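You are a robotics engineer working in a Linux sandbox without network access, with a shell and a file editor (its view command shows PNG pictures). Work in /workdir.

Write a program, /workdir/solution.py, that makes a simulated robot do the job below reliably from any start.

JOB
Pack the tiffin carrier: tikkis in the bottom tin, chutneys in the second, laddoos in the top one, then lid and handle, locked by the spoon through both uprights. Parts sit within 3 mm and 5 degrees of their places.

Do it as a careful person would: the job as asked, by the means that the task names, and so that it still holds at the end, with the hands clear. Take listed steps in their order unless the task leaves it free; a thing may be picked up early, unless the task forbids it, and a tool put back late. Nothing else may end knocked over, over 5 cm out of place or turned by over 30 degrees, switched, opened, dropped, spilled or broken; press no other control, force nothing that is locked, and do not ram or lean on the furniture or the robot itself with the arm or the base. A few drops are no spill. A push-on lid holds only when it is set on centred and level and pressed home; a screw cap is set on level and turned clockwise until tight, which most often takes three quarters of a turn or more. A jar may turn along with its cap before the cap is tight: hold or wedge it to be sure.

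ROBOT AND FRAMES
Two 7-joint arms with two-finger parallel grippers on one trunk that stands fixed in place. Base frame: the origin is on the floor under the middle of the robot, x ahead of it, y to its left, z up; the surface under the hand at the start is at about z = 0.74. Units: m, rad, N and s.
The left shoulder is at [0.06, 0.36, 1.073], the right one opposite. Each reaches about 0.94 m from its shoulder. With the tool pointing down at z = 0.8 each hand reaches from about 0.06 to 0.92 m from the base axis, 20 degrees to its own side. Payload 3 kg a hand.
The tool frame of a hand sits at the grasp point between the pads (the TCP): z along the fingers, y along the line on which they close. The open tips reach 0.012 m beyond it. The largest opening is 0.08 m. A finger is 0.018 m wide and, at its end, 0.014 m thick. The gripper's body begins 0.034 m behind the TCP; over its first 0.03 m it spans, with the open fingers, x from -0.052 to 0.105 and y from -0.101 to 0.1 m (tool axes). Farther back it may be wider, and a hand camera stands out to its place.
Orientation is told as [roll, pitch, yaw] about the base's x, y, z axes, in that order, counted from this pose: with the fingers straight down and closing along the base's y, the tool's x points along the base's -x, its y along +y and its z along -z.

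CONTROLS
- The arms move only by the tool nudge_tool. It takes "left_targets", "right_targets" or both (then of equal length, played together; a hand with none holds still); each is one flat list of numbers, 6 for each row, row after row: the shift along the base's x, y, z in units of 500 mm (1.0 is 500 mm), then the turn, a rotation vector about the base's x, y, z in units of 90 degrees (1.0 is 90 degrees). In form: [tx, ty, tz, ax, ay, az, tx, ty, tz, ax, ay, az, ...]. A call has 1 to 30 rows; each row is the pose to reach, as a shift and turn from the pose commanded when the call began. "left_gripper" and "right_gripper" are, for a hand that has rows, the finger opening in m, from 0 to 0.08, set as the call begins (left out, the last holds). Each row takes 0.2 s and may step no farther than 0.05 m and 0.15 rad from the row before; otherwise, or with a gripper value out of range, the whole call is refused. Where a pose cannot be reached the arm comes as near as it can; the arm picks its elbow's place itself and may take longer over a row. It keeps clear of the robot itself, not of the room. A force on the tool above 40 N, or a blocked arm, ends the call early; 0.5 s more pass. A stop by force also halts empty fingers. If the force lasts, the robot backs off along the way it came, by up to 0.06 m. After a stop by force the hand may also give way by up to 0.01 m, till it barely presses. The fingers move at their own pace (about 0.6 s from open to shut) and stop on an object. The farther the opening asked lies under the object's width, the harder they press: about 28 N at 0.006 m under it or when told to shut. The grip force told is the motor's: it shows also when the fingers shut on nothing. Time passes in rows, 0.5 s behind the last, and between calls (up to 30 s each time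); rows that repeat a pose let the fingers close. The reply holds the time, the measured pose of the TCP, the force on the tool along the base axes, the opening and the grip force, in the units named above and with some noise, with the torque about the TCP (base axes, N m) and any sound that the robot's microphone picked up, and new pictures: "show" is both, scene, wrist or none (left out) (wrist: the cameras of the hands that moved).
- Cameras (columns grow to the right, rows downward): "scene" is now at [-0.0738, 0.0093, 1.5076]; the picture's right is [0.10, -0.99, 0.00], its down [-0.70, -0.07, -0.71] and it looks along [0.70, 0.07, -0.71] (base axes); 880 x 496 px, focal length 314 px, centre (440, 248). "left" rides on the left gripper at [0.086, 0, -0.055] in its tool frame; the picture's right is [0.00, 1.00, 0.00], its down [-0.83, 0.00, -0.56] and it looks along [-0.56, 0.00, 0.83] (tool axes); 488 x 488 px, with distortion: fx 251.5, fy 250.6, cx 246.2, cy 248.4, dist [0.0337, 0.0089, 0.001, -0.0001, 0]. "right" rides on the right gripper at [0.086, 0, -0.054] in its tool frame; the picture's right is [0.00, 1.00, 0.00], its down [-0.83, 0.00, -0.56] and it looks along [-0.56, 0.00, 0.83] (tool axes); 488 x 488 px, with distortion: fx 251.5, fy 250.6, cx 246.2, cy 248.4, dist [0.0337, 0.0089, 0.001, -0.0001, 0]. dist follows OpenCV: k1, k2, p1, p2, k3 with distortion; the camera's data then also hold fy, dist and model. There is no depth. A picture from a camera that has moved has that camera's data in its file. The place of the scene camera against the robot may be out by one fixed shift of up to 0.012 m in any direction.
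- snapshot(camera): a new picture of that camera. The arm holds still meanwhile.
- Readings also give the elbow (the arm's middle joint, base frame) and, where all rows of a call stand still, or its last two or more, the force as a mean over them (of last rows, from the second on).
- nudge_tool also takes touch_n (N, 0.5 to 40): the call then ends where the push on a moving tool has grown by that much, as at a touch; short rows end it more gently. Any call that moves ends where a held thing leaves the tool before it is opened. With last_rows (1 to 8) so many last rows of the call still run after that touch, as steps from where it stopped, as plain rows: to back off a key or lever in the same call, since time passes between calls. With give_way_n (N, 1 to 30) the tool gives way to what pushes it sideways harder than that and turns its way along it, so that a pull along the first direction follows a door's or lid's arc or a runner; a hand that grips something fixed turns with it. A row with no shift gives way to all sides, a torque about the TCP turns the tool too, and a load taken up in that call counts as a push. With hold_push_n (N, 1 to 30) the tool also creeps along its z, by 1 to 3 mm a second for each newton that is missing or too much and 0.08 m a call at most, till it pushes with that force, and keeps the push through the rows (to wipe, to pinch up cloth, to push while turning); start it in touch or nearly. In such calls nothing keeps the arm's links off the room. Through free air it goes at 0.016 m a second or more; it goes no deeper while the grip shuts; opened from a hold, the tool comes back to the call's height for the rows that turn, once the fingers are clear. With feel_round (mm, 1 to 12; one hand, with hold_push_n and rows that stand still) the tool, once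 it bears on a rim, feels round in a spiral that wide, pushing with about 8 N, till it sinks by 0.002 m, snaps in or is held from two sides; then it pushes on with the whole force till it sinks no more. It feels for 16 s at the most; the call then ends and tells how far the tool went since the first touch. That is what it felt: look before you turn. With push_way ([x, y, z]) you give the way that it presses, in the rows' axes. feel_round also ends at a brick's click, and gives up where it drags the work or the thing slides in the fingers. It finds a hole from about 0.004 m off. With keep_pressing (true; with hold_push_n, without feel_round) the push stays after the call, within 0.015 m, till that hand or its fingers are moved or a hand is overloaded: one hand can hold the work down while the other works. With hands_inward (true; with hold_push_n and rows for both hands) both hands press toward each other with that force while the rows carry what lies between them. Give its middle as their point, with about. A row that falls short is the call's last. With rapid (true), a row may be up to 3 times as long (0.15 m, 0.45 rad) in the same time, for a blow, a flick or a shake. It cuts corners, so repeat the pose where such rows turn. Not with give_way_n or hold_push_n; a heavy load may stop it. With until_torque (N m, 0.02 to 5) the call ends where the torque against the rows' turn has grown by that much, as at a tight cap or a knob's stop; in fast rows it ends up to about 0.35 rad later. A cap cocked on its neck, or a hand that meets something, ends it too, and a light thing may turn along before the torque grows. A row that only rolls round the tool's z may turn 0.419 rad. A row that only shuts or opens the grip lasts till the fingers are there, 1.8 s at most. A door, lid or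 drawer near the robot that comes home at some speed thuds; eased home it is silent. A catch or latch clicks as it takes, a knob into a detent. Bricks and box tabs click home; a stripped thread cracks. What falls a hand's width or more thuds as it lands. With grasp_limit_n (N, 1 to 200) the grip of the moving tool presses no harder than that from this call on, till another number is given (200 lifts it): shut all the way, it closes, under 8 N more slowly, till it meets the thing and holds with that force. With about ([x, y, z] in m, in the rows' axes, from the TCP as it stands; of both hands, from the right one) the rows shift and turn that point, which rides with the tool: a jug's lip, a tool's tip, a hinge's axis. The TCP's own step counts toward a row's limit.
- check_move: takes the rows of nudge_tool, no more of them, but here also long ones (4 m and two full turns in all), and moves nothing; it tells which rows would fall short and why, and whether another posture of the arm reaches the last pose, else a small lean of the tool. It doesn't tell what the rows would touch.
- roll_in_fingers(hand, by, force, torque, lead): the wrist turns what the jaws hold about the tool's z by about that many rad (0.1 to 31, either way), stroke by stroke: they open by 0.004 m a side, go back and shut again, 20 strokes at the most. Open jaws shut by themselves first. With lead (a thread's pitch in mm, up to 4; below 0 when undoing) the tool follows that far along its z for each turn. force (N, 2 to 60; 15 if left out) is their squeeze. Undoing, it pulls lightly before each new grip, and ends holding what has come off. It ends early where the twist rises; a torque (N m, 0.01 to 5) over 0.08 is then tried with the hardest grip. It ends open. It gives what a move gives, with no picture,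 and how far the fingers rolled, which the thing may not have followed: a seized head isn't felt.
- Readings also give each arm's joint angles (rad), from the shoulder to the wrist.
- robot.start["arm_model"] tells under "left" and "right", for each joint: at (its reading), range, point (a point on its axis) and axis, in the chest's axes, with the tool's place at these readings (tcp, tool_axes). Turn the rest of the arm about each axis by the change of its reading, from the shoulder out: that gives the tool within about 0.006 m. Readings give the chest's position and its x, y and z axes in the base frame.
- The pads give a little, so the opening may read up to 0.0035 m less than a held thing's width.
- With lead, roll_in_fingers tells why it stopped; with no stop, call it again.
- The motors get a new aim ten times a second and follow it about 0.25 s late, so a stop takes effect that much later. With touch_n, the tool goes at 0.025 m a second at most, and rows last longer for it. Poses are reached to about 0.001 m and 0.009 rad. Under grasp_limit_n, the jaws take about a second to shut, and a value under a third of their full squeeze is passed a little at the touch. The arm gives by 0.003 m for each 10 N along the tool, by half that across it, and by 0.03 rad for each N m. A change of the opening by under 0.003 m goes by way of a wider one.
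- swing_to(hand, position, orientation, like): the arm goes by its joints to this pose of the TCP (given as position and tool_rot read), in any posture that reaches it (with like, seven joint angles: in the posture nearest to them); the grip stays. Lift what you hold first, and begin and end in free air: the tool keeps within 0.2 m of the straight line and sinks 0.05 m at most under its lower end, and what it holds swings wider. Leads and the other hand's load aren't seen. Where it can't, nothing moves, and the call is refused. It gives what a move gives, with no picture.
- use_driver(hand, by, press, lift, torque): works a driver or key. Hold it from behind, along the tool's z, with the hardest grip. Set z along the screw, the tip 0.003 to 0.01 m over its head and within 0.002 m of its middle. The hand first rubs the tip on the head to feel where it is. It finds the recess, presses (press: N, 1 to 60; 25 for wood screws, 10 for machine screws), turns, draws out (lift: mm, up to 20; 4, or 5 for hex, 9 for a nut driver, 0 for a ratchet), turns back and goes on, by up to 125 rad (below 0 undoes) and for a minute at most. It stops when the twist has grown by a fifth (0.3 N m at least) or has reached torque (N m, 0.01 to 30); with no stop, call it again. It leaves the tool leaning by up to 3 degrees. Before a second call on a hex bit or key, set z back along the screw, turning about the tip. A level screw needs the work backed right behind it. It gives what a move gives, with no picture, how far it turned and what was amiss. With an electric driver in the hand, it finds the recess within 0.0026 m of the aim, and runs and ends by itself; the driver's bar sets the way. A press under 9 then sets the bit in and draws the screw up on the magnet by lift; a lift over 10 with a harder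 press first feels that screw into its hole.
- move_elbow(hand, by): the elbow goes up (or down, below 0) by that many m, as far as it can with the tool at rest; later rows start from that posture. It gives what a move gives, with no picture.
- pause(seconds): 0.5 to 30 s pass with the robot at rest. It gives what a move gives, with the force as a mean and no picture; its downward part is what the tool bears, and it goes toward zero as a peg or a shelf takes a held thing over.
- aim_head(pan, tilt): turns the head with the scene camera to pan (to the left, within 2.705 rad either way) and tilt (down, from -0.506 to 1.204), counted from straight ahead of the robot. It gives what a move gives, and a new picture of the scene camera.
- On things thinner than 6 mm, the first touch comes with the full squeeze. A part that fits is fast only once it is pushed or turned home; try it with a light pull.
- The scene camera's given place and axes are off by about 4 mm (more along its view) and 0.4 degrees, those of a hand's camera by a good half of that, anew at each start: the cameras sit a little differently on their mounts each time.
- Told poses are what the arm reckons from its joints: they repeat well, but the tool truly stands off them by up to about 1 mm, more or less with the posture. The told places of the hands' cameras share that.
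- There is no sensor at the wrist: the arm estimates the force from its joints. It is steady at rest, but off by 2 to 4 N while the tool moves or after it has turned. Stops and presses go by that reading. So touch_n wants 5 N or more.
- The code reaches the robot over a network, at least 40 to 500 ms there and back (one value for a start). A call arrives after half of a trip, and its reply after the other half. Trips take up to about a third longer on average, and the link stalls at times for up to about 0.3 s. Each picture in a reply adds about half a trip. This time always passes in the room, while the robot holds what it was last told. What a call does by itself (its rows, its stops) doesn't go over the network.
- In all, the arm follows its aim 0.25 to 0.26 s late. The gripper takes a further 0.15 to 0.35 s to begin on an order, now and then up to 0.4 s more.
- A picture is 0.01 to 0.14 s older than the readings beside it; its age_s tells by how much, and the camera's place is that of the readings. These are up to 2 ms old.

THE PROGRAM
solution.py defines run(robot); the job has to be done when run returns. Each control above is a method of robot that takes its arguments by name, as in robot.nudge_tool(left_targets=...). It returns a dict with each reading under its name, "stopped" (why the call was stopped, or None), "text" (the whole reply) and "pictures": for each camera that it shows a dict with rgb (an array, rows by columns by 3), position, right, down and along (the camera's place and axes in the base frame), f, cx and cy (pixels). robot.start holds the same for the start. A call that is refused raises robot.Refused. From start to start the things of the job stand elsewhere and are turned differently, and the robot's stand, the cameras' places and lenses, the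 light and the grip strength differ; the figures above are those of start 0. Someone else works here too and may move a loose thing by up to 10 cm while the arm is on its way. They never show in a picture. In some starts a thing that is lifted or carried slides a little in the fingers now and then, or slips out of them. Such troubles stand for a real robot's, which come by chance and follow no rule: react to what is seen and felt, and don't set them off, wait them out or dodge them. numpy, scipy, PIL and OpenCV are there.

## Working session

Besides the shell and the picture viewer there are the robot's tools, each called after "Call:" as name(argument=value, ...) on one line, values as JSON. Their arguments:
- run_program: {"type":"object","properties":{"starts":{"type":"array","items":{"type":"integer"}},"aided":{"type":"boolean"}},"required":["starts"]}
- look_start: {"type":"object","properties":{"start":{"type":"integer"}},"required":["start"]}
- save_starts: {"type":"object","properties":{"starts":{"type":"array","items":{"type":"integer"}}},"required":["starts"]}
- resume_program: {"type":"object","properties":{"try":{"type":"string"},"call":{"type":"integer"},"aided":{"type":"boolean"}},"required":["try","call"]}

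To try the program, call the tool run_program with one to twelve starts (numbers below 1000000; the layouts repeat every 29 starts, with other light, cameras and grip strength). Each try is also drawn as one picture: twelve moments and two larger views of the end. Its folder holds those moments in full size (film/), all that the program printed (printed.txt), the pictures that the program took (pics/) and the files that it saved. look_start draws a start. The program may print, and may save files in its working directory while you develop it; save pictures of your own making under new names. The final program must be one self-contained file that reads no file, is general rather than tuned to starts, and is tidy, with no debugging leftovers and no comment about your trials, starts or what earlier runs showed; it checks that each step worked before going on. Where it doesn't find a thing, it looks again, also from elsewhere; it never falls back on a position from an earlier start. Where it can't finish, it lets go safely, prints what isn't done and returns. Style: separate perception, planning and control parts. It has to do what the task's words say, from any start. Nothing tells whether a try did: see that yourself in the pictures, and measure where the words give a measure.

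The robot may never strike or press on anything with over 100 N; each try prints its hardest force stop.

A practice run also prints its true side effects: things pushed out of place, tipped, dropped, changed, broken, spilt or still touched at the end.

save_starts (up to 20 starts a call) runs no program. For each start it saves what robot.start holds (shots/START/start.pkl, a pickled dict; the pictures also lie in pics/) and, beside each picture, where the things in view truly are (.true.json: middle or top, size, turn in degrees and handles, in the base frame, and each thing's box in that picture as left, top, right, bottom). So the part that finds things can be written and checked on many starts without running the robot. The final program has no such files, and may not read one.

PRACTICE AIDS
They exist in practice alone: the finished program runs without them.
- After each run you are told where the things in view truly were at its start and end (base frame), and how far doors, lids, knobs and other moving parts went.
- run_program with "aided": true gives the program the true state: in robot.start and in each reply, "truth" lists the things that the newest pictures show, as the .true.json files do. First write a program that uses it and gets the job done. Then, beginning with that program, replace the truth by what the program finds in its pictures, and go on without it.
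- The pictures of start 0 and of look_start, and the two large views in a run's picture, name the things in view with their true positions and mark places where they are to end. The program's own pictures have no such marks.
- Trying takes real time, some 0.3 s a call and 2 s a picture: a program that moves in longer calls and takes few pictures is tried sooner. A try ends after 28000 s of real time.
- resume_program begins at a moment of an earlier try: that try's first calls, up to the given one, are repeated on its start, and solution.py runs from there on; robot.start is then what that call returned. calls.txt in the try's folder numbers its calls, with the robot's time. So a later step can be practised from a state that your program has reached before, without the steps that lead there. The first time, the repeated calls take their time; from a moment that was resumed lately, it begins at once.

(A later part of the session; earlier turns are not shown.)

```bash
cd /workdir && cat src/40_find.py
```

```text
# ============================================================================
# Perception: finding the things
# ============================================================================

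CELL, MAP_ORIGIN, MAP_SIZE = 0.002, np.array([0.36, -0.66]), (400, 768)
MAP_POINTS = np.dstack([MAP_ORIGIN + CELL * np.dstack(np.indices(MAP_SIZE)), np.zeros(MAP_SIZE)])
UPRIGHT = [np.eye(3)]
TUMBLED = UPRIGHT + [turn(tilt * DEG * heading(way)) for tilt in (11, 22, 33, 44)
                     for way in ticks(0, 2 * np.pi, 12 / tilt)[1:]]


def cells_of(points, finer=1):
    """Index of the table map's cell under each point; the map's border stands for beyond."""
    return tuple(((points[..., k] - MAP_ORIGIN[k]) * (finer / CELL) + 0.5).astype(int)
                 .clip(0, finer * MAP_SIZE[k] - 1) for k in (0, 1))


def peaks(scores, count, apart):
    """The highest cells of a table map that lie apart, each with its place and score."""
    scores = scores.astype(np.float32)
    for _ in range(count):
        cell = np.unravel_index(scores.argmax(), MAP_SIZE)
        yield cell, MAP_ORIGIN + CELL * np.array(cell), scores[cell]
        cv2.circle(scores, (int(cell[1]), int(cell[0])), round(apart / CELL), -1e9, -1)


class Overlay:
    """Several views laid over one another on level planes, to search the whole table."""

    def __init__(self, views, explained=()):
        """The edges of the explained things are left out of the search."""
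        self.views, self._spectra = views, {}
        self.edges = [view.edge_rays([visible_edges(thing.shape.edges, thing.pose, view)
                                      for thing in explained]) for view in views]

    def spectrum(self, z):
        """Fourier transform of the views' edges on a plane, as doubled-angle complex numbers."""
        if z not in self._spectra:
            field, voters = np.zeros(MAP_SIZE, np.complex64), np.zeros(MAP_SIZE, np.float32)
            for view, (strength, rays) in zip(self.views, self.edges):
                if view.eye[2] > z + 0.05:
                    a, b = view.eye + rays * ((z - view.eye[2]) / rays[..., 2:])
                    way = (b - a) @ [1, 1j, 0]
                    np.add.at(field, cells_of((a + b) / 2), strength * (way / abs(way)) ** 2
                              * np.minimum(abs(way) / CELL, 1))
                    shown = view.shows(MAP_POINTS[4::8, 4::8] + z * Z)
                    voters += np.kron(shown, np.ones((8, 8), bool))
            field[[0, -1]] = field[:, [0, -1]] = 0
            field = ndimage.gaussian_filter(field, 0.9) / (voters + 1.5)
            self._spectra[z] = fft.fft2(field)
        return self._spectra[z]

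    def search(self, shape, heights, turns=UPRIGHT, count=4, where=True):
        """Poses, of the given heights and turns, at which a shape's edges are best borne out."""
        best, choice = np.zeros(MAP_SIZE), np.zeros((*MAP_SIZE, 2), int)
        for which, rotation in enumerate(turns):
            edges = moved_edges(make_pose(rotation=rotation), shape.edges((50 * Z - X) @ rotation))
            edges = edges[np.abs(edges[:, 5]) < 0.5]
            layers, stencils = np.rint(edges[:, 2] / 0.003).astype(int), {}
            for layer in set(layers):
                part, stencil = edges[layers == layer], np.zeros(MAP_SIZE, np.complex64)
                np.add.at(stencil, tuple(np.rint(part[:, :2] / CELL).astype(int).T),
                          (part[:, 3:5] @ [1, 1j]) ** 2)
                stencils[layer] = fft.fft2(stencil).conj()
            for k, z in enumerate(heights):
                scores = fft.ifft2(sum(self.spectrum(round(z + 0.003 * layer, 3)) * stencil
                                       for layer, stencil in stencils.items())).real
                choice[scores > best] = k, which
                best = np.maximum(best, scores)
        return [make_pose((*place, heights[choice[cell][0]]), turns[choice[cell][1]])
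                for cell, place, _ in peaks(best * where, count, 0.06)]

    def patches(self, tint, z, count):
        """Middles of the patches that have a colour in many of the views that show them."""
        votes, voters = np.zeros(MAP_SIZE), np.zeros(MAP_SIZE)
        for view in self.views:
            pixels = cv2.resize(view.project(MAP_POINTS[2::5, 1::3] + z * Z), MAP_SIZE[::-1])
            free = view.sample(view.free, pixels) / 255
            votes += free * view.sample(view.tinted(tint).rgb[..., 0], pixels) / 255
            voters += free
        solid = (votes > 0.3 * np.maximum(voters, 2)).astype(np.uint8)
        depth = cv2.GaussianBlur(cv2.distanceTransform(solid, cv2.DIST_L2, 5), (0, 0), 1) * CELL
        return [np.array([*place, z]) for _, place, size in peaks(depth, count, 0.028) if size > 0.007]


def spread_of(shift=0.01, height=0.005, tilt=0.1, yaw=0.2):
    return [shift, shift, height, tilt, tilt, yaw]


FLAT = spread_of(height=1e-5, tilt=1e-5)
STANDING = spread_of(height=0.0005, tilt=0.01, yaw=0.05)
STANDING_FLAT = spread_of(height=0.0004, tilt=0.002, yaw=0.05)
LYING = spread_of(height=0.0002, tilt=0.001, yaw=0.001)


def away_from(things, distance):
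    """Mask of the table map's cells that are at least that far from the things."""
    places = MAP_POINTS[..., :2]
    return np.all([norm(places - thing.position[:2]) > distance for thing in things], 0)


def nearest_views(views, point, count, blockers=()):
    showing = [view for view in views if view.shows(point[None], blockers)[0]]
    return sorted(showing, key=lambda view: norm(view.eye - point))[:count]


def best_fit(shape, poses, views, spread, blockers=()):
    """The best of the fits that begin at the given poses."""
    views = [view.tinted(shape.tint) for view in views]
    fits = [fit_edges(shape.edges, pose, views, spread, blockers=blockers) for pose in poses]
    return max(fits, key=lambda fit: fit.support * fit.count / (fit.count + 20))


def leanings(pose, angle, count=6):
    """The pose, and the pose leaning by an angle to all sides."""
    return [pose] + [stepped(pose, np.r_[0, 0, 0, angle * heading(2 * np.pi * k / count)])
                     for k in range(count)]


def pick_apart(found, counts, apart, least):
    """Turns the best (shape, fit) pairs into things: so many of a shape, none in another's place."""
    things = []
    for shape, fit in sorted(found, key=lambda pair: -pair[1].support):
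        if (fit.support > least and fit.count > 30
                and sum(thing.shape is shape for thing in things) < counts[shape]
                and all(norm(thing.position - fit.pose[:3, 3]) > apart for thing in things)):
            things.append(Thing(shape, fit.pose))
            things[-1].fit = fit  # DBG
    return things


def seat(frame, level):
    """Where a part of the stack belongs in the frame."""
    return frame.pose @ make_pose(SEAT_HEIGHTS[level] * Z)


def fit_vessel(shape, pose, views, blockers=()):
    """A tin or the lid near a pose, upright or leaning."""
    grid = pose_grid(pose, x=(0.009, 0.003), y=(0.009, 0.003), z=(0.012, 0.004),
                     rx=(10 * DEG, 5 * DEG), ry=(10 * DEG, 5 * DEG))
    starts = distinct(rank_poses(shape.edges, grid, views, most=60), 3, 0.006)
    return best_fit(shape, [pose, *starts], views, spread_of(), blockers)


def find_frame(overlay, stack, last):
    """The frame's pose, known by its uprights and by the vessels that are stacked in it."""
    vessels = list(zip([part.shape for part in stack if part.shape in (TIN, LID)], SEAT_HEIGHTS))
    shape, height = [(FRAME, 0.0), *vessels][-1]
    found = []
    for pose in overlay.search(shape, [TABLE_Z + height], count=3) + ([last.pose] if last else []):
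        views = nearest_views(overlay.views, pose[:3, 3], 8)
        start = level_pose((*pose[:2, 3], TABLE_Z), 90 * DEG)
        hidden = [Thing(vessel, shifted(start, z * Z)) for vessel, z in vessels]
        start = rank_poses(UPRIGHTS, pose_grid(start, rz=(90 * DEG, 1.5 * DEG)), views)[0]
        frame = best_fit(FRAME, [start], views, FLAT, hidden)
        posts = fit_edges(UPRIGHTS, frame.pose, views, FLAT, (2,), hidden)
        if posts.support > 0.3:
            found.append((posts.support * frame.support, frame.pose))
    print("frames", [(round(s, 2), p[:2, 3].round(3).tolist()) for s, p in found])  # DBG
    return max(found, key=lambda entry: entry[0], default=(0, None))[1]


def find_vessels(overlay, counts, known, heights, turns=UPRIGHT, where=True):
    """The tins and the lid that stand about at one of the heights."""
    found = []
    for shape in filter(counts.get, counts):
        for pose in overlay.search(shape, heights, turns, 2 + counts[shape], where):
            fit = fit_vessel(shape, pose, nearest_views(overlay.views, pose[:3, 3], 6), known)
            if (min(heights) - 0.004 < fit.pose[2, 3] < max(heights) + 0.008
                    and all(norm(thing.position - fit.pose[:3, 3]) > 0.012
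                            for thing in known if thing.shape is not FRAME)):
                found.append((shape, fit))
    return pick_apart(found, counts, 0.1, 0.4)


def find_furnishings(overlay, known):
    """The two mats, and the card that stands behind them."""
    things, yaws = [], [turn(yaw * DEG * Z) for yaw in range(-30, 31)]
    ahead = MAP_POINTS[..., 0]
    for _ in MATS:
        poses = overlay.search(MATS[0], [TABLE_Z], yaws, 6,
                               away_from(things, 0.35) & (ahead > 0.6) & (ahead < 0.9))
        found = [(shape, best_fit(shape, [pose @ make_pose(y * Y) for pose in poses for y in ys],
                                  overlay.views, FLAT, known))
                 for shape, ys in zip(MATS, [(0,), (-0.01, 0.01)])]
        things += pick_apart(found, dict.fromkeys(MATS, 1), 1.0, 0.35)
    poses = [rank_poses(CARD.edges, pose_grid(pose, x=(0.009, 0.003), y=(0.15, 0.003)), overlay.views)[0]
             for pose in overlay.search(CARD, [TABLE_Z], yaws, 4, ahead > 0.89)]
    return things + pick_apart([(CARD, best_fit(CARD, poses, overlay.views, FLAT, known))],
                               {CARD: 1}, 0, 0.3)


def find_tool(overlay, shape, known):
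    """The handle or the spoon, on the rests or else lying lower."""
    turns = [turn(yaw * DEG * Z) for yaw in np.arange(0, 360 if shape is SPOON else 180, 1.5)]
    spread = [0.01, 0.01, 0.005, 0.002 if shape is SPOON else 0.1, 0.05, 0.2]
    for heights in ([REST_Z], [TABLE_Z, TABLE_Z + 0.006, MAT_Z, MAT_Z + 0.006]):
        fits = [best_fit(shape, pose_grid(pose, ry=(3 * DEG, 3 * DEG))[1:],
                         nearest_views(overlay.views, pose[:3, 3], 6), spread, known)
                for pose in overlay.search(shape, heights, turns, 6)]
        if found := pick_apart([(shape, fit) for fit in fits], {shape: 1}, 0, 0.6):
            return found
    return []


def find_food(overlay, counts, z, known, where=lambda place: True):
    """Pieces of food that rest at about that height."""
    found = []
    for tint in dict.fromkeys(shape.tint for shape in counts):
        shapes = [shape for shape in counts if shape.tint == tint]
        above = 0.009 if tint == "orange" else 0.023
        for place in filter(where, overlay.patches(tint, z + above, 6 * len(shapes))):
            views = nearest_views(overlay.views, place, 5, known)
            for shape in shapes:
                tinted = [view.tinted(tint) for view in views]
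                grid = pose_grid(level_pose((*place[:2], z + shape.height / 2)),
                                 x=(0.012, 0.003), y=(0.012, 0.003), z=(0.015, 0.003))
                start = rank_poses(shape.edges, grid, tinted, 2.0, known, 30)[0]
                fit = best_fit(shape, leanings(start, (65 if shape is LADDOO else 25) * DEG),
                               views, spread_of(tilt=0.3, yaw=1e-3), known)
                if abs(fit.pose[2, 3] - start[2, 3]) < 0.012:
                    found.append((shape, fit))
    return pick_apart(found, counts, 0.022, 0.45)


def follow(thing, views, blockers, spread):
    """Finds a thing again near where it was. Tells whether it is there."""
    tinted = [view.tinted(thing.shape.tint) for view in views]
    grid = pose_grid(thing.pose, x=(spread[0], 0.0015), y=(spread[1], 0.0015))
    start = rank_poses(thing.shape.edges, grid, tinted, blockers=blockers)[0]
    fit = best_fit(thing.shape, [thing.pose, start], views, spread, blockers)
    print("follow", thing.shape.name, (step_between(thing.pose, fit.pose) * 1e3).round(1), round(fit.support, 2), fit.count)  # DBG
    if fit.support < 0.4 or fit.count < 12:
        return False
    thing.pose = fit.pose
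    return True


def fit_in_hand(shape, in_hand, tool, views, blockers=()):
    """Where a held thing is in the tool frame, or None if the views don't show it there."""
    back, views = inverse(in_hand), [view.tinted(shape.tint) for view in views]
    if shape.tint:
        spread = [2e-5, 2e-4, 5e-4, 1e-3, 1e-3, 1e-3]
        grid = [shifted(tool, -sag * Z) for sag in [0, *ticks(-0.004, 0.012, 0.001)]]
    elif shape is SPOON:
        spread = [2e-3, 2e-3, 2e-3, 0.002, 0.05, 0.01] if len(views) > 1 else [1e-3, 2e-5, 1e-3, 1e-3, 0.05, 1e-4]
        grid = pose_grid(tool, x=(0.003, 0.003), z=(0.004, 0.001), ry=(12 * DEG, 0.5 * DEG))
    else:
        spread = [2e-3, 1e-4, 2e-3, 0.03, 0.05, 0.002]
        grid = pose_grid(tool, x=(0.004, 0.002), z=(0.006, 0.002), rx=(7.5 * DEG, 1.5 * DEG),
                         ry=(9 * DEG, 1.5 * DEG))

    def model(eye):
        return moved_edges(in_hand, shape.edges(apply(back, eye)))

    starts = distinct(rank_poses(model, grid, views, 2.0, blockers, 70), 3, 0.003)
    fits = [fit_edges(model, start, views, spread, blockers=blockers) for start in [tool, *starts]]
    fit = max(fits, key=lambda fit: fit.support + 0.15 * (fit is fits[0])
              - 15 * norm(step_between(tool, fit.pose)[:3]))
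    print("in hand", shape.name, (step_between(np.eye(4), inverse(tool) @ fit.pose) * 1e3).round(1), round(fit.support, 2), fit.count)  # DBG
    return inverse(tool) @ fit.pose @ in_hand if fit.support > 0.25 else None


def find_on_stack(scene, views):
    """The next part of the stack if it lies on the carrier, however far it has gone home."""
    level, blockers = len(scene.stack), [scene.frame, *scene.stack]
    shape, home = STACK[level], seat(scene.frame, level)
    if shape is SPOON:
        hole = make_pose(-UPRIGHT_X * X)
        slants = pose_grid(home @ hole @ make_pose(rotation=turn(-5 * DEG * Y)),
                           ry=(6 * DEG, DEG), rz=(4 * DEG, DEG)) @ inverse(hole)
        depths = pose_grid(make_pose(-0.04 * X), x=(0.06, 0.002))
        grid = np.vstack([[home], *(slant @ depths for slant in slants)])
    else:
        grid = pose_grid(shifted(home, 0.01 * Z), z=(0.012, 0.002),
                         rx=(12 * DEG, 3 * DEG), ry=(10 * DEG, 2 * DEG))
    starts = distinct(rank_poses(shape.edges, grid, views, blockers=blockers), 4, 0.003)
    spread = [0.01, 0.01, 0.005, 0.002 if shape is SPOON else 0.05, 0.05, 0.05]
    fit = best_fit(shape, starts, views, spread, blockers)
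    print("on stack", shape.name, (step_between(np.eye(4), inverse(home) @ fit.pose) * 1e3).round(1), round(fit.support, 2), fit.count)  # DBG
    return pick_apart([(shape, fit)] * int(fit.pose[2, 3] > home[2, 3] - 0.004), {shape: 1}, 0, 0.5)


def levelled(pose, z=None):
    position = pose[:3, 3] if z is None else (*pose[:2, 3], z)
    return make_pose(position, turn_onto(pose[:3, 2], Z) @ pose[:3, :3])


class Scene:
    """Everything on the table: the carrier as far as it is built, and what lies about."""

    def __init__(self):
        self.frame = None
        self.stack = []  # the parts that are known to sit in the frame
        self.packed = []  # the food in the top tin
        self.loose, self.furnishings = [], []

    def find_all(self, views):
        """Finds the carrier and the loose things anew. Tells whether the frame was seen."""
        overlay, level = Overlay(views), len(self.stack)
        pose = find_frame(overlay, self.stack, self.frame)
        if pose is None:
            return False
        self.frame = self.frame or Thing(FRAME, pose)
        self.move_carrier(pose)
        self.loose = find_on_stack(self, nearest_views(views, seat(self.frame, level)[:3, 3], 6))
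        self.loose += find_vessels(overlay, self.missing(TIN, LID), self.blockers(),
                                   ticks(TABLE_Z, MAT_Z, 0.007), where=away_from([self.frame], 0.1))
        if len(self.furnishings) <= len(MATS):
            self.furnishings = []
            self.furnishings = find_furnishings(overlay, self.things)
        if any(self.missing(TIN, LID).values()):
            heights = TABLE_Z + np.arange(0.006, max(0.07, SEAT_HEIGHTS[level] + 0.04), 0.009)
            self.loose += find_vessels(Overlay(views, self.things), self.missing(TIN, LID),
                                       self.blockers(), heights, TUMBLED)
        blockers = self.blockers()
        wanted = {shape: len(places) for menu in MENU[max(0, level - 1):]
                  for shape, places in menu.items()}
        self.loose += find_food(overlay, wanted, MAT_Z, blockers, lambda place: (
            not level or norm((place - self.frame.position)[:2]) > TIN_RADIUS))
        for shape, count in self.missing(HANDLE, SPOON).items():
            self.loose += find_tool(overlay, shape, blockers) if count else []
        for thing in self.loose:
            self.rest(thing)
        return True

    def count_packed(self, overlay):
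        """Finds the food in the top tin."""
        tin, floor = self.stack[-1], self.tin_floor()[2, 3]
        wanted = {shape: len(places) for shape, places in self.menu().items()}
        self.packed = find_food(overlay, wanted, floor + 0.006, [self.frame, tin],
                                lambda place: norm((place - tin.position)[:2]) < TIN_RADIUS)
        for food in self.packed:
            z = floor + food.shape.height / 2
            if food.position[2] < z + 0.004:
                flat = best_fit(food.shape, [level_pose((*food.position[:2], z))],
                                overlay.views, FLAT, [self.frame, tin])
                print("flat", round(flat.support, 2), round(food.fit.support, 2), round(tilt_of(food.pose) / DEG))  # DBG
                food.pose = flat.pose if flat.support > 0.45 else food.pose
        print("packed", [(f.shape.name, (apply(inverse(self.tin_floor()), f.position) * 1e3).round(1).tolist(), round(tilt_of(f.pose) / DEG)) for f in self.packed])  # DBG

    def move_carrier(self, pose):
        """Gives the frame a new pose; what it holds goes along."""
        change = pose @ inverse(self.frame.pose)
        for thing in [self.frame, *self.stack, *self.packed]:
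            thing.pose = change @ thing.pose

    @property
    def things(self):
        carrier = [self.frame, *self.stack, *self.packed] if self.frame else []
        return carrier + self.loose + self.furnishings

    def besides(self, *left_out):
        return [thing for thing in self.things if thing not in left_out]

    def loose_ones(self, *shapes):
        return [thing for thing in self.loose if thing.shape in shapes]

    def missing(self, *shapes):
        """How many parts of each shape have not been found."""
        found = [thing.shape for thing in self.things]
        return {shape: STACK.count(shape) - found.count(shape) for shape in shapes}

    def blockers(self, thing=None):
        """What may hide a thing from a camera."""
        return [other for other in self.besides(thing) if other.shape not in MATS and (
            thing is None or flat_distance(thing.pose, other.pose) < 0.17)]

    def floor_z(self, points):
        """The height of the table or the mat under points."""
        points = np.asarray(points) * (1, 1, 0) + (TABLE_Z + 0.001) * Z
        covered = np.zeros(points.shape[:-1], bool)
        for mat in self.furnishings:
            if mat.shape in MATS:
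                covered |= mat.hides(100 * Z, points)
        return np.where(covered, MAT_Z, TABLE_Z)

    def lay_flat(self, food):
        food.pose = levelled(food.pose, self.floor_z(food.position) + food.shape.height / 2)

    def rest(self, thing):
        """Levels a thing's pose where the thing must be lying flat on what is under it."""
        shape = thing.shape
        if shape.tint:
            floors = self.floor_z(thing.position + revolved([(0, 0), (shape.radius - 0.003, 0)]))
            if (floors[0] == floors.max()
                    and abs(thing.position[2] - floors[0] - shape.height / 2) < 0.005
                    and tilt_of(thing.pose) < (40 if shape is LADDOO else 24) * DEG):
                self.lay_flat(thing)
        elif tilt_of(thing.pose) < 3 * DEG and shape is not SPOON:
            z = min((TABLE_Z, MAT_Z, REST_Z), key=lambda z: abs(z - thing.position[2]))
            thing.pose = levelled(thing.pose, z if abs(z - thing.position[2]) < 0.003 else None)

    def menu(self):
        return MENU[len(self.stack) - 1]

    def lacking(self):
        """The kinds of food of which the top tin has too few."""
        packed = [food.shape for food in self.packed]
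        return [shape for shape, places in self.menu().items() if packed.count(shape) < len(places)]

    def tin_floor(self):
        """The pose of the top tin's floor, with the frame's axes."""
        floor = seat(self.frame, len(self.stack) - 1) @ make_pose(TIN_FLOOR * Z)
        floor[:2, 3] = self.stack[-1].position[:2]
        return floor

    def arrived(self):
        """The next part of the stack if it lies on the carrier, else None."""
        return next((part for part in self.loose_ones(STACK[len(self.stack)])
                     if flat_distance(part.pose, self.frame.pose) < 0.1
                     and part.position[2] > seat(self.frame, len(self.stack))[2, 3] - 0.02), None)

    def tip_of(self, spoon):
        """How far the spoon's tip lies beyond the frame's middle."""
        return apply(inverse(self.frame.pose) @ spoon.pose, STEM_HALF * X)[0]

    def is_seated(self, part):
        """Whether the next part has gone down on the stack, or the spoon through both holes."""
        off = apply(inverse(seat(self.frame, len(self.stack))), part.position)
        print("seated?", part.shape.name, (off * 1e3).round(1), round(tilt_of(part.pose) / DEG, 1))  # DBG
        if part.shape is SPOON:
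            return self.tip_of(part) > UPRIGHT_X + 0.002 and norm(off[1:]) < 0.004
        most_tilt = (4 if part.shape is HANDLE else 1.6) * DEG
        return norm(off[:2]) < 0.005 and off[2] < 0.0025 and tilt_of(part.pose) < most_tilt
```

```bash
cd /workdir && cat src/50_plan.py src/60_control.py
```

```text
# ============================================================================
# Planning: room and reach
# ============================================================================

SHOULDERS = {"left": np.array([0.06, 0.36, 1.073]), "right": np.array([0.06, -0.36, 1.073])}
MIDDLE_TWIST = {"left": -45 * DEG, "right": 45 * DEG}
CAMERA_PLACE, CAMERA_DEPRESSION = np.array([0.086, 0, -0.054]), 56 * DEG
FINGER_WIDTH = 0.018
CARRY_Z = 0.822
MARGINS = np.array([1, 2, 3, 5, 8, 12, 22])  # sideways clearances, in mm
MARGIN_COSTS = np.array([6, 3.7, 2.2, 1, 0.4, 0.1, 0])
LIFT_COST = 400


def tapered(spacing, *sections):
    """Points on the end and sides of a block whose sections are (z, x from, x to, y from, y to)."""
    def slab(z, x0, x1, y0, y1, filled=False):
        points = Box((x0, y0, z), (x1, y1, z)).skin(spacing)
        rim = np.isin(points[:, 0], (x0, x1)) | np.isin(points[:, 1], (y0, y1))
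        return np.unique(points[rim | filled], axis=0)

    return np.vstack([slab(*sections[0], filled=True)] + [
        slab(*section) for a, b in zip(sections, sections[1:])
        for section in np.linspace(a, b, len(ticks(b[0], a[0], spacing)))[1:]])


FINGER = tapered(0.003, (0.012, -0.009, 0.009, 0, 0.014), (-0.004, -0.009, 0.009, 0, 0.015),
                 (-0.025, -0.0105, 0.0105, 0, 0.0264), (-0.034, -0.0105, 0.0105, 0, 0.0264))
HAND_BODY = np.vstack([
    tapered(0.005, (-0.0335, -0.016, 0.016, -0.099, 0.099), (-0.038, -0.020, 0.020, -0.103, 0.103),
            (-0.107, -0.027, 0.027, -0.103, 0.103)),
    tapered(0.005, *[(z, -0.054, -0.028, -0.018, 0.018) for z in (-0.043, -0.082)]),  # drive
    tapered(0.005, *[(z, 0.071, 0.109, -0.023, 0.023) for z in (-0.046, -0.082)]),  # camera
    tapered(0.005, *[(z, 0.028, 0.075, -0.012, 0.012) for z in (-0.066, -0.09)]),  # its stalk
    tapered(0.005, *[(z, -0.040, 0.040, 0.02, 0.089) for z in (-0.110, -0.145)]),  # wrist's bulge
    Cup(0.047, -0.17, -0.107, -0.107).skin(0.005)])


def hand_points(opening):
    """Points on the hand, in the tool frame."""
    finger = FINGER + opening / 2 * Y
    return np.vstack([finger, finger * (1, -1, 1), HAND_BODY])


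def twist_of(side, tools):
    """How far the last joint is from the middle of its range, roughly."""
    yaw = np.arctan2(-tools[..., 1, 0] - tools[..., 0, 1], tools[..., 1, 1] - tools[..., 0, 0])
    return wrap(yaw - bearing(tools[..., :3, 3] - SHOULDERS[side]) - MIDDLE_TWIST[side])


def wrist_of(side, tools):
    """The middle of the wrist and the axis that it bends about."""
    axis = tools[..., :3, 2]
    behind = tools[..., :3, 3] - 0.207 * axis
    hinge = unit(np.cross(axis, SHOULDERS[side] - behind))
    return behind + 0.088 * np.cross(hinge, axis), hinge


def posture_cost(side, tools):
    """0 for a comfortable pose, more near the arm's limits, infinite beyond them."""
    to_wrist = wrist_of(side, tools)[0] - SHOULDERS[side]
    strains = np.array([(norm(to_wrist) - 0.655) / 0.061, (0.42 - norm(to_wrist)) / 0.15,
                        (abs(twist_of(side, tools)) - 120 * DEG) / (32 * DEG),
                        (-0.2 - (unit(to_wrist) * tools[..., :3, 2]).sum(-1)) / 0.3]).clip(0)
    return np.where(strains.max(0) > 1, np.inf, 3 * (strains ** 2).sum(0)
                    + 0.05 * abs(twist_of(side, tools) + MIDDLE_TWIST[side]))


class Relief:
    """The height of what stands on the table, per square mm, widened by each of the margins."""

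    def __init__(self, things, shunned=()):
        """Tool poses like the shunned ones cost more."""
        self.shunned = shunned
        heights = np.full(2 * np.array(MAP_SIZE), TABLE_Z, np.float32)
        for thing in things:
            skin = thing.skin()
            np.maximum.at(heights, cells_of(skin, 2), skin[:, 2].astype(np.float32))
        layers = []
        for step in np.diff(MARGINS, prepend=0):
            disc = norm(np.dstack(np.mgrid[-step:step + 1, -step:step + 1])) <= step + 0.45
            layers.append(heights := cv2.dilate(heights, disc.astype(np.uint8)))
        self.layers = np.dstack(layers)

    def heights(self, points):
        return self.layers[cells_of(points, 2)]

    def lifts(self, side, tools, points):
        """Per tool pose and margin: how far a hand with these points must rise to be clear."""
        points = points @ tools[:, :3, :3].transpose(0, 2, 1) + tools[:, None, :3, 3]
        wrist, hinge = wrist_of(side, tools)
        barrel = np.stack([wrist + along * hinge + across * np.cross(hinge, Z) - 0.056 * Z
                           for along in np.linspace(-0.1, 0.1, 7) for across in (-0.02, 0.02)], 1)
        return np.maximum((self.heights(points) - points[..., 2:].astype(np.float32)).max(1) + 0.0012,
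                          (self.heights(barrel)[..., -1:] - barrel[..., 2:]).max(1))

    def cheapest(self, side, tools, points, most_lift, extra=0.0):
        """Of several tool poses the best: its cost, the lift that it needs, and its index."""
        costs, lifts = posture_cost(side, tools) + extra, np.zeros(len(tools))
        for tool in self.shunned:
            costs += 4 * (np.abs(tools - tool) < (0.2, 0.2, 0.2, 0.02)).all((1, 2))
        totals = costs.copy()
        for thinning, count in [(29, len(tools)), (5, 48), (1, 16)]:
            order = np.argsort(totals)
            kept = order[:count][np.isfinite(totals[order[:count]])]
            totals[:] = np.inf
            if len(kept):
                needed = self.lifts(side, tools[kept], points[::thinning]).clip(0)
                prices = np.where(needed > most_lift, np.inf, MARGIN_COSTS + LIFT_COST * needed)
                totals[kept] = costs[kept] + prices.min(1)
                lifts[kept] = needed[np.arange(len(kept)), prices.argmin(1)]
        return totals.min(), lifts[totals.argmin()], totals.argmin()

    def gate(self, side, tool, points):
        """The roomiest pose a little above a tight one, to come and go by."""
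        offsets = revolved([(0, 0.055), (0.004, 0.055), (0.008, 0.055)], 0.005)
        gates = np.array([shifted(tool, offset) for offset in offsets])
        return gates[(self.lifts(side, gates, points) <= 0).sum(1).argmax()]

    def route(self, side, start, goal, points):
        """A path that rises from the start, passes over everything and comes down on the goal."""
        stops = [start, goal]
        twist = twist_of(side, goal) - twist_of(side, start)
        twist += wrap(bearing(goal[:3, 3] - SHOULDERS[side]) - bearing(start[:3, 3] - SHOULDERS[side]))
        if abs(twist) > 2.4:
            upright = turn(twist / 2 * Z) @ turn_onto(start[:3, 2], -Z) @ start[:3, :3]
            stops.insert(1, make_pose((start[:3, 3] + goal[:3, 3]) / 2, upright))
        path = [start] + [blend(a, b, share) for a, b in zip(stops, stops[1:])
                          for share in np.linspace(0, 1, 21)[1:]]
        needed = [tool[2, 3] + max(0, lift + 0.015, CARRY_Z - apply(tool, points)[:, 2].min())
                  for tool, lift in zip(path, self.lifts(side, np.array(path), points[::3])[:, -1])]
        needed = ndimage.maximum_filter1d(needed, 3)
        needed = np.minimum(np.maximum.accumulate(needed), np.maximum.accumulate(needed[::-1])[::-1])
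        return [shifted(tool, (z - tool[2, 3]) * Z) for tool, z in zip(path, needed)] + [goal]


# ============================================================================
# Planning: grips
# ============================================================================

ALL_SPINS = np.arange(0, 360, 3) * DEG
AHEAD = np.arange(-30, 31, 15) * DEG


class Grip:
    """A way to hold a shape: the spot on it, where on the pads that lies, and the hand's lean."""

    def __init__(self, spot, width, pad=(0, 0, 0), yaw=0, pitch=0, roll=0, spins=ALL_SPINS,
                 force=200, room=0.016, slack=0.0, cost=0.0):
        lean = turn(yaw * DEG * Z) @ turn(roll * DEG * X) @ turn(pitch * DEG * Y)
        self.tool = make_pose(spot, lean @ TOOL_DOWN) @ make_pose(-np.array(pad))
        self.width, self.spins, self.force, self.slack = width, spins, force, slack
        self.opening, self.release = width + room, width + 0.004
        self.cost = cost + (np.hypot(pitch, roll) / 25) ** 2


def food_grips(shape, height, depth, leans, offsets=(0,)):
    pitches = [0, *leans, *(-lean for lean in leans)]
    return [Grip(height * Z, 2 * shape.radius, (offset * np.sign(pitch), 0, depth), pitch=pitch,
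                 force=10, room=room, slack=0.002, cost=cost + 300 * offset)
            for pitch in pitches for offset in offsets for room, cost in [(0.016, 0), (0.007, 2)]]


def rim_grips(height, depth):
    return [Grip((0, TIN_WALL / 2 - TIN_RADIUS, height - depth), TIN_WALL, pitch=pitch, room=0.014)
            for pitch in range(-40, 41, 10)]


GRIPS = {
    TIKKI: food_grips(TIKKI, 0.0, 0.005, (11, 14, 17, 20, 30, 40, 50, 60), (0, 0.003)),
    LADDOO: food_grips(LADDOO, 0.0, 0.005, range(9, 64, 9)),
    MINT: food_grips(MINT, 0.012, 0.006, range(8, 73, 8)),
    TAMARIND: food_grips(TAMARIND, 0.012, 0.006, range(8, 73, 8)),
    TIN: rim_grips(TIN_HEIGHT, 0.013),
    LID: rim_grips(LID_HEIGHT, -0.004),
    FRAME: [Grip((UPRIGHT_X, 0, 0.146), 0.0025, yaw=yaw, pitch=pitch, spins=(0, np.pi), room=0.02)
            for yaw in (-90, 90) for pitch in (0, -15, 15, -30, 30)],
    HANDLE: [Grip(GRIP_Z * Z, 2 * GRIP_RADIUS, 0.003 * Z, pitch=pitch, roll=roll, spins=(0, np.pi),
                  room=0.024, cost=abs(pitch) / 15)
             for pitch in (0, -20, 20) for roll in (0, -15, 15, -30, 30, -45, 45)],
    SPOON: [Grip((along - STEM_HALF, 0, STEM_HEIGHT / 2), STEM_WIDTH, depth * Z, pitch=pitch,
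                 spins=(0,), room=0.012)
            for along, depth, pitch in [(0.012, 0.004, 0), (0.012, 0.004, -15), (0.0125, 0.0035, -30)]],
}
SPOON_MIDDLE_GRIPS = [
    Grip((along, 0, STEM_HEIGHT / 2), STEM_WIDTH, 0.005 * Z, yaw=yaw, roll=roll, spins=(0,),
         room=0.012, slack=0.0055, cost=20 * (along + 0.055))
    for along in (-0.055, -0.04, -0.025) for yaw in (0, 180) for roll in range(-32, 33, 8)]


def spun(pose, spins):
    """A pose turned about its own z, by one angle or by each of several."""
    turns = np.tile(np.eye(4), np.shape(spins) + (1, 1))
    turns[..., :3, :3] = turn(np.multiply.outer(spins, Z))
    return pose @ turns


class Transfer:
    """How one hand moves one thing: the grip, the thing's spin at both ends, and lifts."""

    def __init__(self, cost, side, grip, spin, raised, goal, goal_spin, drop):
        self.cost, self.side, self.grip, self.spin, self.raised = cost, side, grip, spin, raised
        self.goal, self.goal_spin, self.drop = goal, goal_spin, drop


def plan_transfer(relief, thing, goals, most_drop=0.0, sides=("right", "left"), grips=None):
    """The cheapest way to bring a thing to one of the goal poses, or None."""
    best = None
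    for grip in sorted(grips or GRIPS[thing.shape], key=lambda grip: grip.cost) if goals else []:
        taking, leaving = hand_points(grip.opening), hand_points(grip.release)
        holds = spun(np.eye(4), grip.spins) @ grip.tool
        for side in sides:
            cost = grip.cost + 0.7 * sides.index(side)
            if best and cost >= best.cost:
                continue
            take, raised, first = relief.cheapest(side, thing.pose @ holds, taking, grip.slack)
            if take == np.inf or best and cost + take >= best.cost:
                continue
            ends = np.vstack([shifted(goal, raised * Z) @ holds for goal in goals])
            tilts = np.repeat([tilt_of(goal) - tilt_of(goals[0]) for goal in goals], len(holds))
            leave, drop, last = relief.cheapest(side, ends, leaving, most_drop, 8 * tilts)
            if cost + take + leave < (best.cost if best else np.inf):
                best = Transfer(cost + take + leave, side, grip, grip.spins[first], raised,
                                last // len(holds), grip.spins[last % len(holds)], drop)
    return best


# ============================================================================
# Planning: places
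# ============================================================================

def free_distance(things):
    """Per cell of the table map: how far the nearest of the things is."""
    free = np.ones(MAP_SIZE, np.uint8)
    for thing in things:
        free[cells_of(thing.skin())] = 0
    return cv2.distanceTransform(free, cv2.DIST_L2, 5) * CELL


def working_area(scene, inset):
    """Mask of the table map's cells on the mats or between them, that far in from their ends."""
    corners = np.vstack([mat.skin()[::500] for mat in scene.furnishings if mat.shape in MATS])
    area = np.zeros(MAP_SIZE, np.uint8)
    cv2.fillConvexPoly(area, cv2.convexHull(np.int32(cells_of(corners)).T[:, ::-1].copy()), 1)
    return cv2.distanceTransform(area, cv2.DIST_L2, 5) * CELL > inset


def viewpoint(relief, side, target, distance, depression, azimuths=ALL_SPINS[::5], keep_from=None):
    """A free tool pose from which a hand's camera looks down on a point at about some angle."""
    points = hand_points(0.08)
    other_hand = None if keep_from is None else cKDTree(keep_from)
    for farther in np.linspace(0, 1, 6):
        angle = depression + 0.4 * farther * (40 * DEG - depression)
        tools = []
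        for azimuth, above in itertools.product(azimuths, (0, 12 * DEG, 24 * DEG)):
            pitch = np.clip(angle - above - CAMERA_DEPRESSION, -40 * DEG, 0)
            rotation = turn(azimuth * Z) @ turn(pitch * Y) @ TOOL_DOWN
            sight = np.cos(angle) * heading(azimuth) - np.sin(angle) * Z
            eye = target - (distance + 0.1 * farther) * sight
            tool = make_pose(eye - rotation @ CAMERA_PLACE, rotation)
            if not other_hand or other_hand.query(apply(tool, points[::3]))[0].min() > 0.035:
                tools.append(tool)
        if tools:
            cost, _, best = relief.cheapest(side, np.array(tools), points + 0.015 * Z, 0)
            if cost < np.inf:
                return tools[best]
    return None


def spoon_place(scene):
    """Where the spoon lies with its bowl on one of the handle's rests and its stem on the other."""
    mat = [thing for thing in scene.furnishings if thing.shape is MATS[0]][0]
    first, second = (np.array([x, y, REST_Z - TABLE_Z]) for x, y in HANDLE_RESTS)
    span = norm(second - first)
    slope = make_pose(rotation=turn(BOWL_DEPTH / span * Y))
    return (mat.pose @ level_pose(second, 90 * DEG) @ slope
            @ make_pose((STEM_HALF + BOWL_LENGTH / 2 - span) * X))


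def farther_shoulder():
    """Per cell of the table map: how far the farther one of the shoulders is."""
    return np.max([norm((MAP_POINTS - shoulder)[..., :2]) for shoulder in SHOULDERS.values()], 0)


def frame_stand(scene):
    """Where the empty frame should stand for both arms to work at it; that may be where it is."""
    frame = scene.frame
    beside_mats, beside_parts, beside_all = (
        free_distance(things) - FRAME_RADIUS
        for things in (scene.furnishings, scene.loose_ones(*STACK), scene.loose))
    covered = sum(~away_from([food], FRAME_RADIUS + 0.012 + food.shape.radius)
                  for food in scene.loose if food.shape.tint)
    far, from_left = farther_shoulder(), norm((MAP_POINTS - SHOULDERS["left"])[..., :2])
    costs = (far.clip(0.70) + 2 * (far - 0.81).clip(0) + 2 * (0.6 - from_left).clip(0)
             + 3 * (0.015 - beside_mats).clip(0) + (0.04 - beside_all).clip(0, 0.028)
             + 0.025 * covered + 0.1 * norm((MAP_POINTS - frame.position)[..., :2]))
    askew = wrap(bearing(frame.pose[:3, 0]) - 90 * DEG, np.pi)
    allowed = (beside_mats > 0.006) & (beside_parts > 0.012) & working_area(scene, 0.05)
    _, place, merit = next(peaks(np.where(allowed, -costs, -9), 1, 0.01))
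    if merit == -9 or abs(askew) < 15 * DEG and costs[cells_of(frame.position)] + merit < 0.03:
        return frame.pose
    return level_pose((*place, TABLE_Z), 90 * DEG)


def is_hemmed_in(food, frame, furnishings):
    """Whether the carrier would cover a piece of food, or keep the hands from it in its turn."""
    turn_of_food = [food.shape in menu for menu in MENU].index(True)
    tins = [Thing(TIN, seat(frame, level)) for level in range(turn_of_food + 1)]
    plan = plan_transfer(Relief([frame, *tins, *furnishings]), food, [food.pose])
    return (flat_distance(food.pose, frame.pose) < FRAME_RADIUS + 0.01 + food.shape.radius
            or not plan or plan.cost > 14)


def parking_places(scene, food, keep_free=()):
    """Free, flat places where a piece of food will stand upright when it is let go."""
    others = [other for other in [*scene.besides(food), *keep_free] if other.shape not in MATS]
    frames = [other for other in others if other.shape is FRAME]
    floors, room = scene.floor_z(MAP_POINTS), free_distance(others)
    flat = ndimage.maximum_filter(floors, 35) == ndimage.minimum_filter(floors, 35)
    merits = 3 * room.clip(0, 0.06) + 2 * free_distance(frames).clip(0, 0.1) - farther_shoulder()
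    allowed = flat & working_area(scene, 0.005) & (room > food.shape.radius + 0.01)
    places = []
    for cell, place, merit in peaks(np.where(allowed, merits, -9), 3, 0.04):
        for pose in leanings(level_pose((*place, 0)), 15 * DEG, 4) if merit > -9 else []:
            lowest = apply(pose, food.shape.skin)[:, 2].min()
            places.append(shifted(pose, (floors[cell] + 0.0015 - lowest) * Z))
    return places


def food_places(scene, food):
    """The unclaimed places for a piece of food on the top tin's floor, moved to where it fits."""
    shape, back = food.shape, inverse(scene.tin_floor())
    others = [(other.shape, apply(back, other.position)[:2])
              for other in scene.packed if other is not food]
    places = list(np.array(scene.menu()[shape]))
    for kind, spot in others:
        if kind is shape:
            places.pop(norm(places - spot).argmin())
    spots = revolved([(r, 0) for r in ticks(0, TIN_RADIUS - 0.006 - shape.radius, 0.001)], 0.001)
    spots = np.vstack([*places, spots[:, :2]])
    for kind, spot in others:
        spots = spots[norm(spots - spot) > shape.radius + kind.radius + 0.001]
    return [make_pose((*spots[norm(spots - place).argmin()], shape.height / 2))
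            for place in places if len(spots)]


def packing_order(food):
    """Food that lies on something else comes first, then the rest from right to left."""
    return food.position[2] < MAT_Z + food.shape.height / 2 + 0.005, food.position[1]

# ============================================================================
# Control
# ============================================================================

class Trouble(Exception):
    """A step did not go as planned; the job looks again and tries anew."""


def require(condition, trouble):
    if not condition:
        raise Trouble(trouble)


def timed_legs(path, stride):
    """Cuts a path at its corners into legs of rows that speed up and slow down gently."""
    points = path[:1]
    for pose in path[1:]:
        if np.abs(step_between(points[-1], pose)).max() > 5e-5:
            points.append(pose)
    if len(points) == 1:
        return [points]
    steps = np.array([step_between(a, b) for a, b in zip(points, points[1:])])
    steps /= np.repeat([stride, 0.135], 3)
    marks = np.r_[0, np.cumsum(np.maximum(norm(steps[:, :3]), norm(steps[:, 3:])))]
    corners = marks[np.r_[True, (unit(steps[1:]) * unit(steps[:-1])).sum(1) < 0.4, True]]
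    cuts = np.unique(np.concatenate([ticks(a, b, 19) for a, b in zip(corners, corners[1:])]))
    legs = []
    for begin, length in zip(cuts, np.diff(cuts)):
        rows = np.arange(np.ceil(length + min(2, 2 * length)))
        speeds = np.minimum(3, np.minimum(rows + 1, len(rows) - rows))
        places = np.interp(begin + length * np.cumsum(speeds) / speeds.sum(), marks,
                           np.arange(len(points)))
        legs.append([blend(points[k], points[k + 1], place - k) for k, place in
                     zip(np.minimum(places.astype(int), len(points) - 2), places)])
    return legs


class Rig:
    """The robot, its latest readings and its two arms."""

    def __init__(self, robot):
        self.robot, self.readings = robot, dict(robot.start)
        self.arms = {side: Arm(self, side) for side in ("left", "right")}
        self.left, self.right = self.arms.values()

    def call(self, control, **arguments):
        try:
            reply = getattr(self.robot, control)(**arguments)
        except self.robot.Refused as refusal:
            raise Trouble(f"{control} was refused: {refusal}") from refusal
        self.readings.update(reply)
        return reply

    def nudge(self, rows, **options):
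        """Plays rows of poses on one arm or both. Gives why that stopped early, or None."""
        count = max(map(len, rows.values()))
        for arm, poses in rows.items():
            steps = [step_between(arm.aim, pose) for pose in (poses + poses[-1:] * count)[:count]]
            options[arm.side + "_targets"] = (steps / np.repeat([0.5, np.pi / 2], 3)).ravel().tolist()
        stopped = self.call("nudge_tool", **options)["stopped"]
        for arm, poses in rows.items():
            lost = stopped or arm.miss(poses[-1]) > 0.003
            arm.aim = blend(poses[-1], arm.pose, 1 if lost else 0.2)
        return stopped

    def go_both(self, goals):
        """Moves both arms straight through free air."""
        legs = {arm: timed_legs([arm.aim, goal], 0.045) for arm, goal in goals.items()}
        for k in range(max(map(len, legs.values()))):
            stopped = self.nudge({arm: own[k] + own[k][-1:] for arm, own in legs.items() if k < len(own)})
            if stopped:
                raise Trouble(f"the arms were stopped: {stopped}")


class Arm:
    """One arm with its gripper and camera."""

    def __init__(self, rig, side):
        self.rig, self.side = rig, side
        self.mount = inverse(self.pose) @ camera_pose(rig.readings["pictures"][side])
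        self.mount_error = np.zeros(6)
        self.aim = self.pose  # the commanded pose, which rows count from

    def reading(self, name):
        return np.array(self.rig.readings[f"{self.side}_{name}"], float)

    @property
    def pose(self):
        attitude = Rotation.from_euler("xyz", self.reading("tool_rot")).as_matrix()
        return make_pose(self.reading("position"), attitude @ TOOL_DOWN)

    @property
    def opening(self):
        return float(self.reading("width"))

    def look(self, with_readings=False):
        if with_readings:
            self.rig.nudge({self: [self.aim]}, show="wrist")
        else:
            self.rig.call("snapshot", camera=self.side)
        picture = self.rig.readings["pictures"][self.side]
        view = View(picture, camera_pose(picture) @ inverse(self.mount), self.opening)
        view.correct(self.mount_error)
        return view

    def play(self, path, stride, dwell=0, **options):
        """Follows a path in as few calls as it can. Gives why that stopped early, or None."""
        calls = []
        for leg in timed_legs([self.aim, *path], stride):
            if calls and len(calls[-1]) + len(leg) <= 22:
                calls[-1] += leg
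            else:
                calls.append(leg)
        calls[-1] += calls[-1][-1:] * dwell
        for rows in calls:
            if stopped := self.rig.nudge({self: rows}, **options):
                return stopped
        return None

    def miss(self, goal):
        """How far the tool is from a pose; a turn counts by what it moves 0.1 m away."""
        step = step_between(self.pose, goal)
        return max(norm(step[:3]), 0.1 * norm(step[3:]))

    def go(self, *path, stride=0.04, opening=None):
        """Follows a path through free air, setting the fingers on the way."""
        options = {} if opening is None else {self.side + "_gripper": opening}
        for way in (path, path[-1:]):
            if stopped := self.play(way, stride, dwell=1, **options):
                raise Trouble(f"the {self.side} arm was {stopped}")
            if self.miss(path[-1]) < 0.003:
                return
        raise Trouble(f"the {self.side} arm fell {self.miss(path[-1]):.3f} m short")

    def feel(self, *path, touch=9, stride=0.04):
        """Follows a path slowly until a touch. Gives how far from its end the tool stopped."""
        stopped = self.play(path, stride, touch_n=touch)
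        if stopped: print("feel", (step_between(path[-1], self.pose) * 1e3).round(1), stopped[:70], self.reading("force"))  # DBG
        if stopped and "as much as was asked" not in stopped:
            raise Trouble(f"the {self.side} arm was {stopped}")
        return norm(path[-1][:3, 3] - self.pose[:3, 3])

    def fingers(self, opening, force=200):
        self.rig.nudge({self: [self.aim]}, grasp_limit_n=force, **{self.side + "_gripper": opening})
        for _ in range(4):
            before = self.opening
            if abs(before - opening) < 0.001 or opening == 0 and self.reading("finger_force") > 5:
                break
            self.rig.call("pause", seconds=0.5)
```

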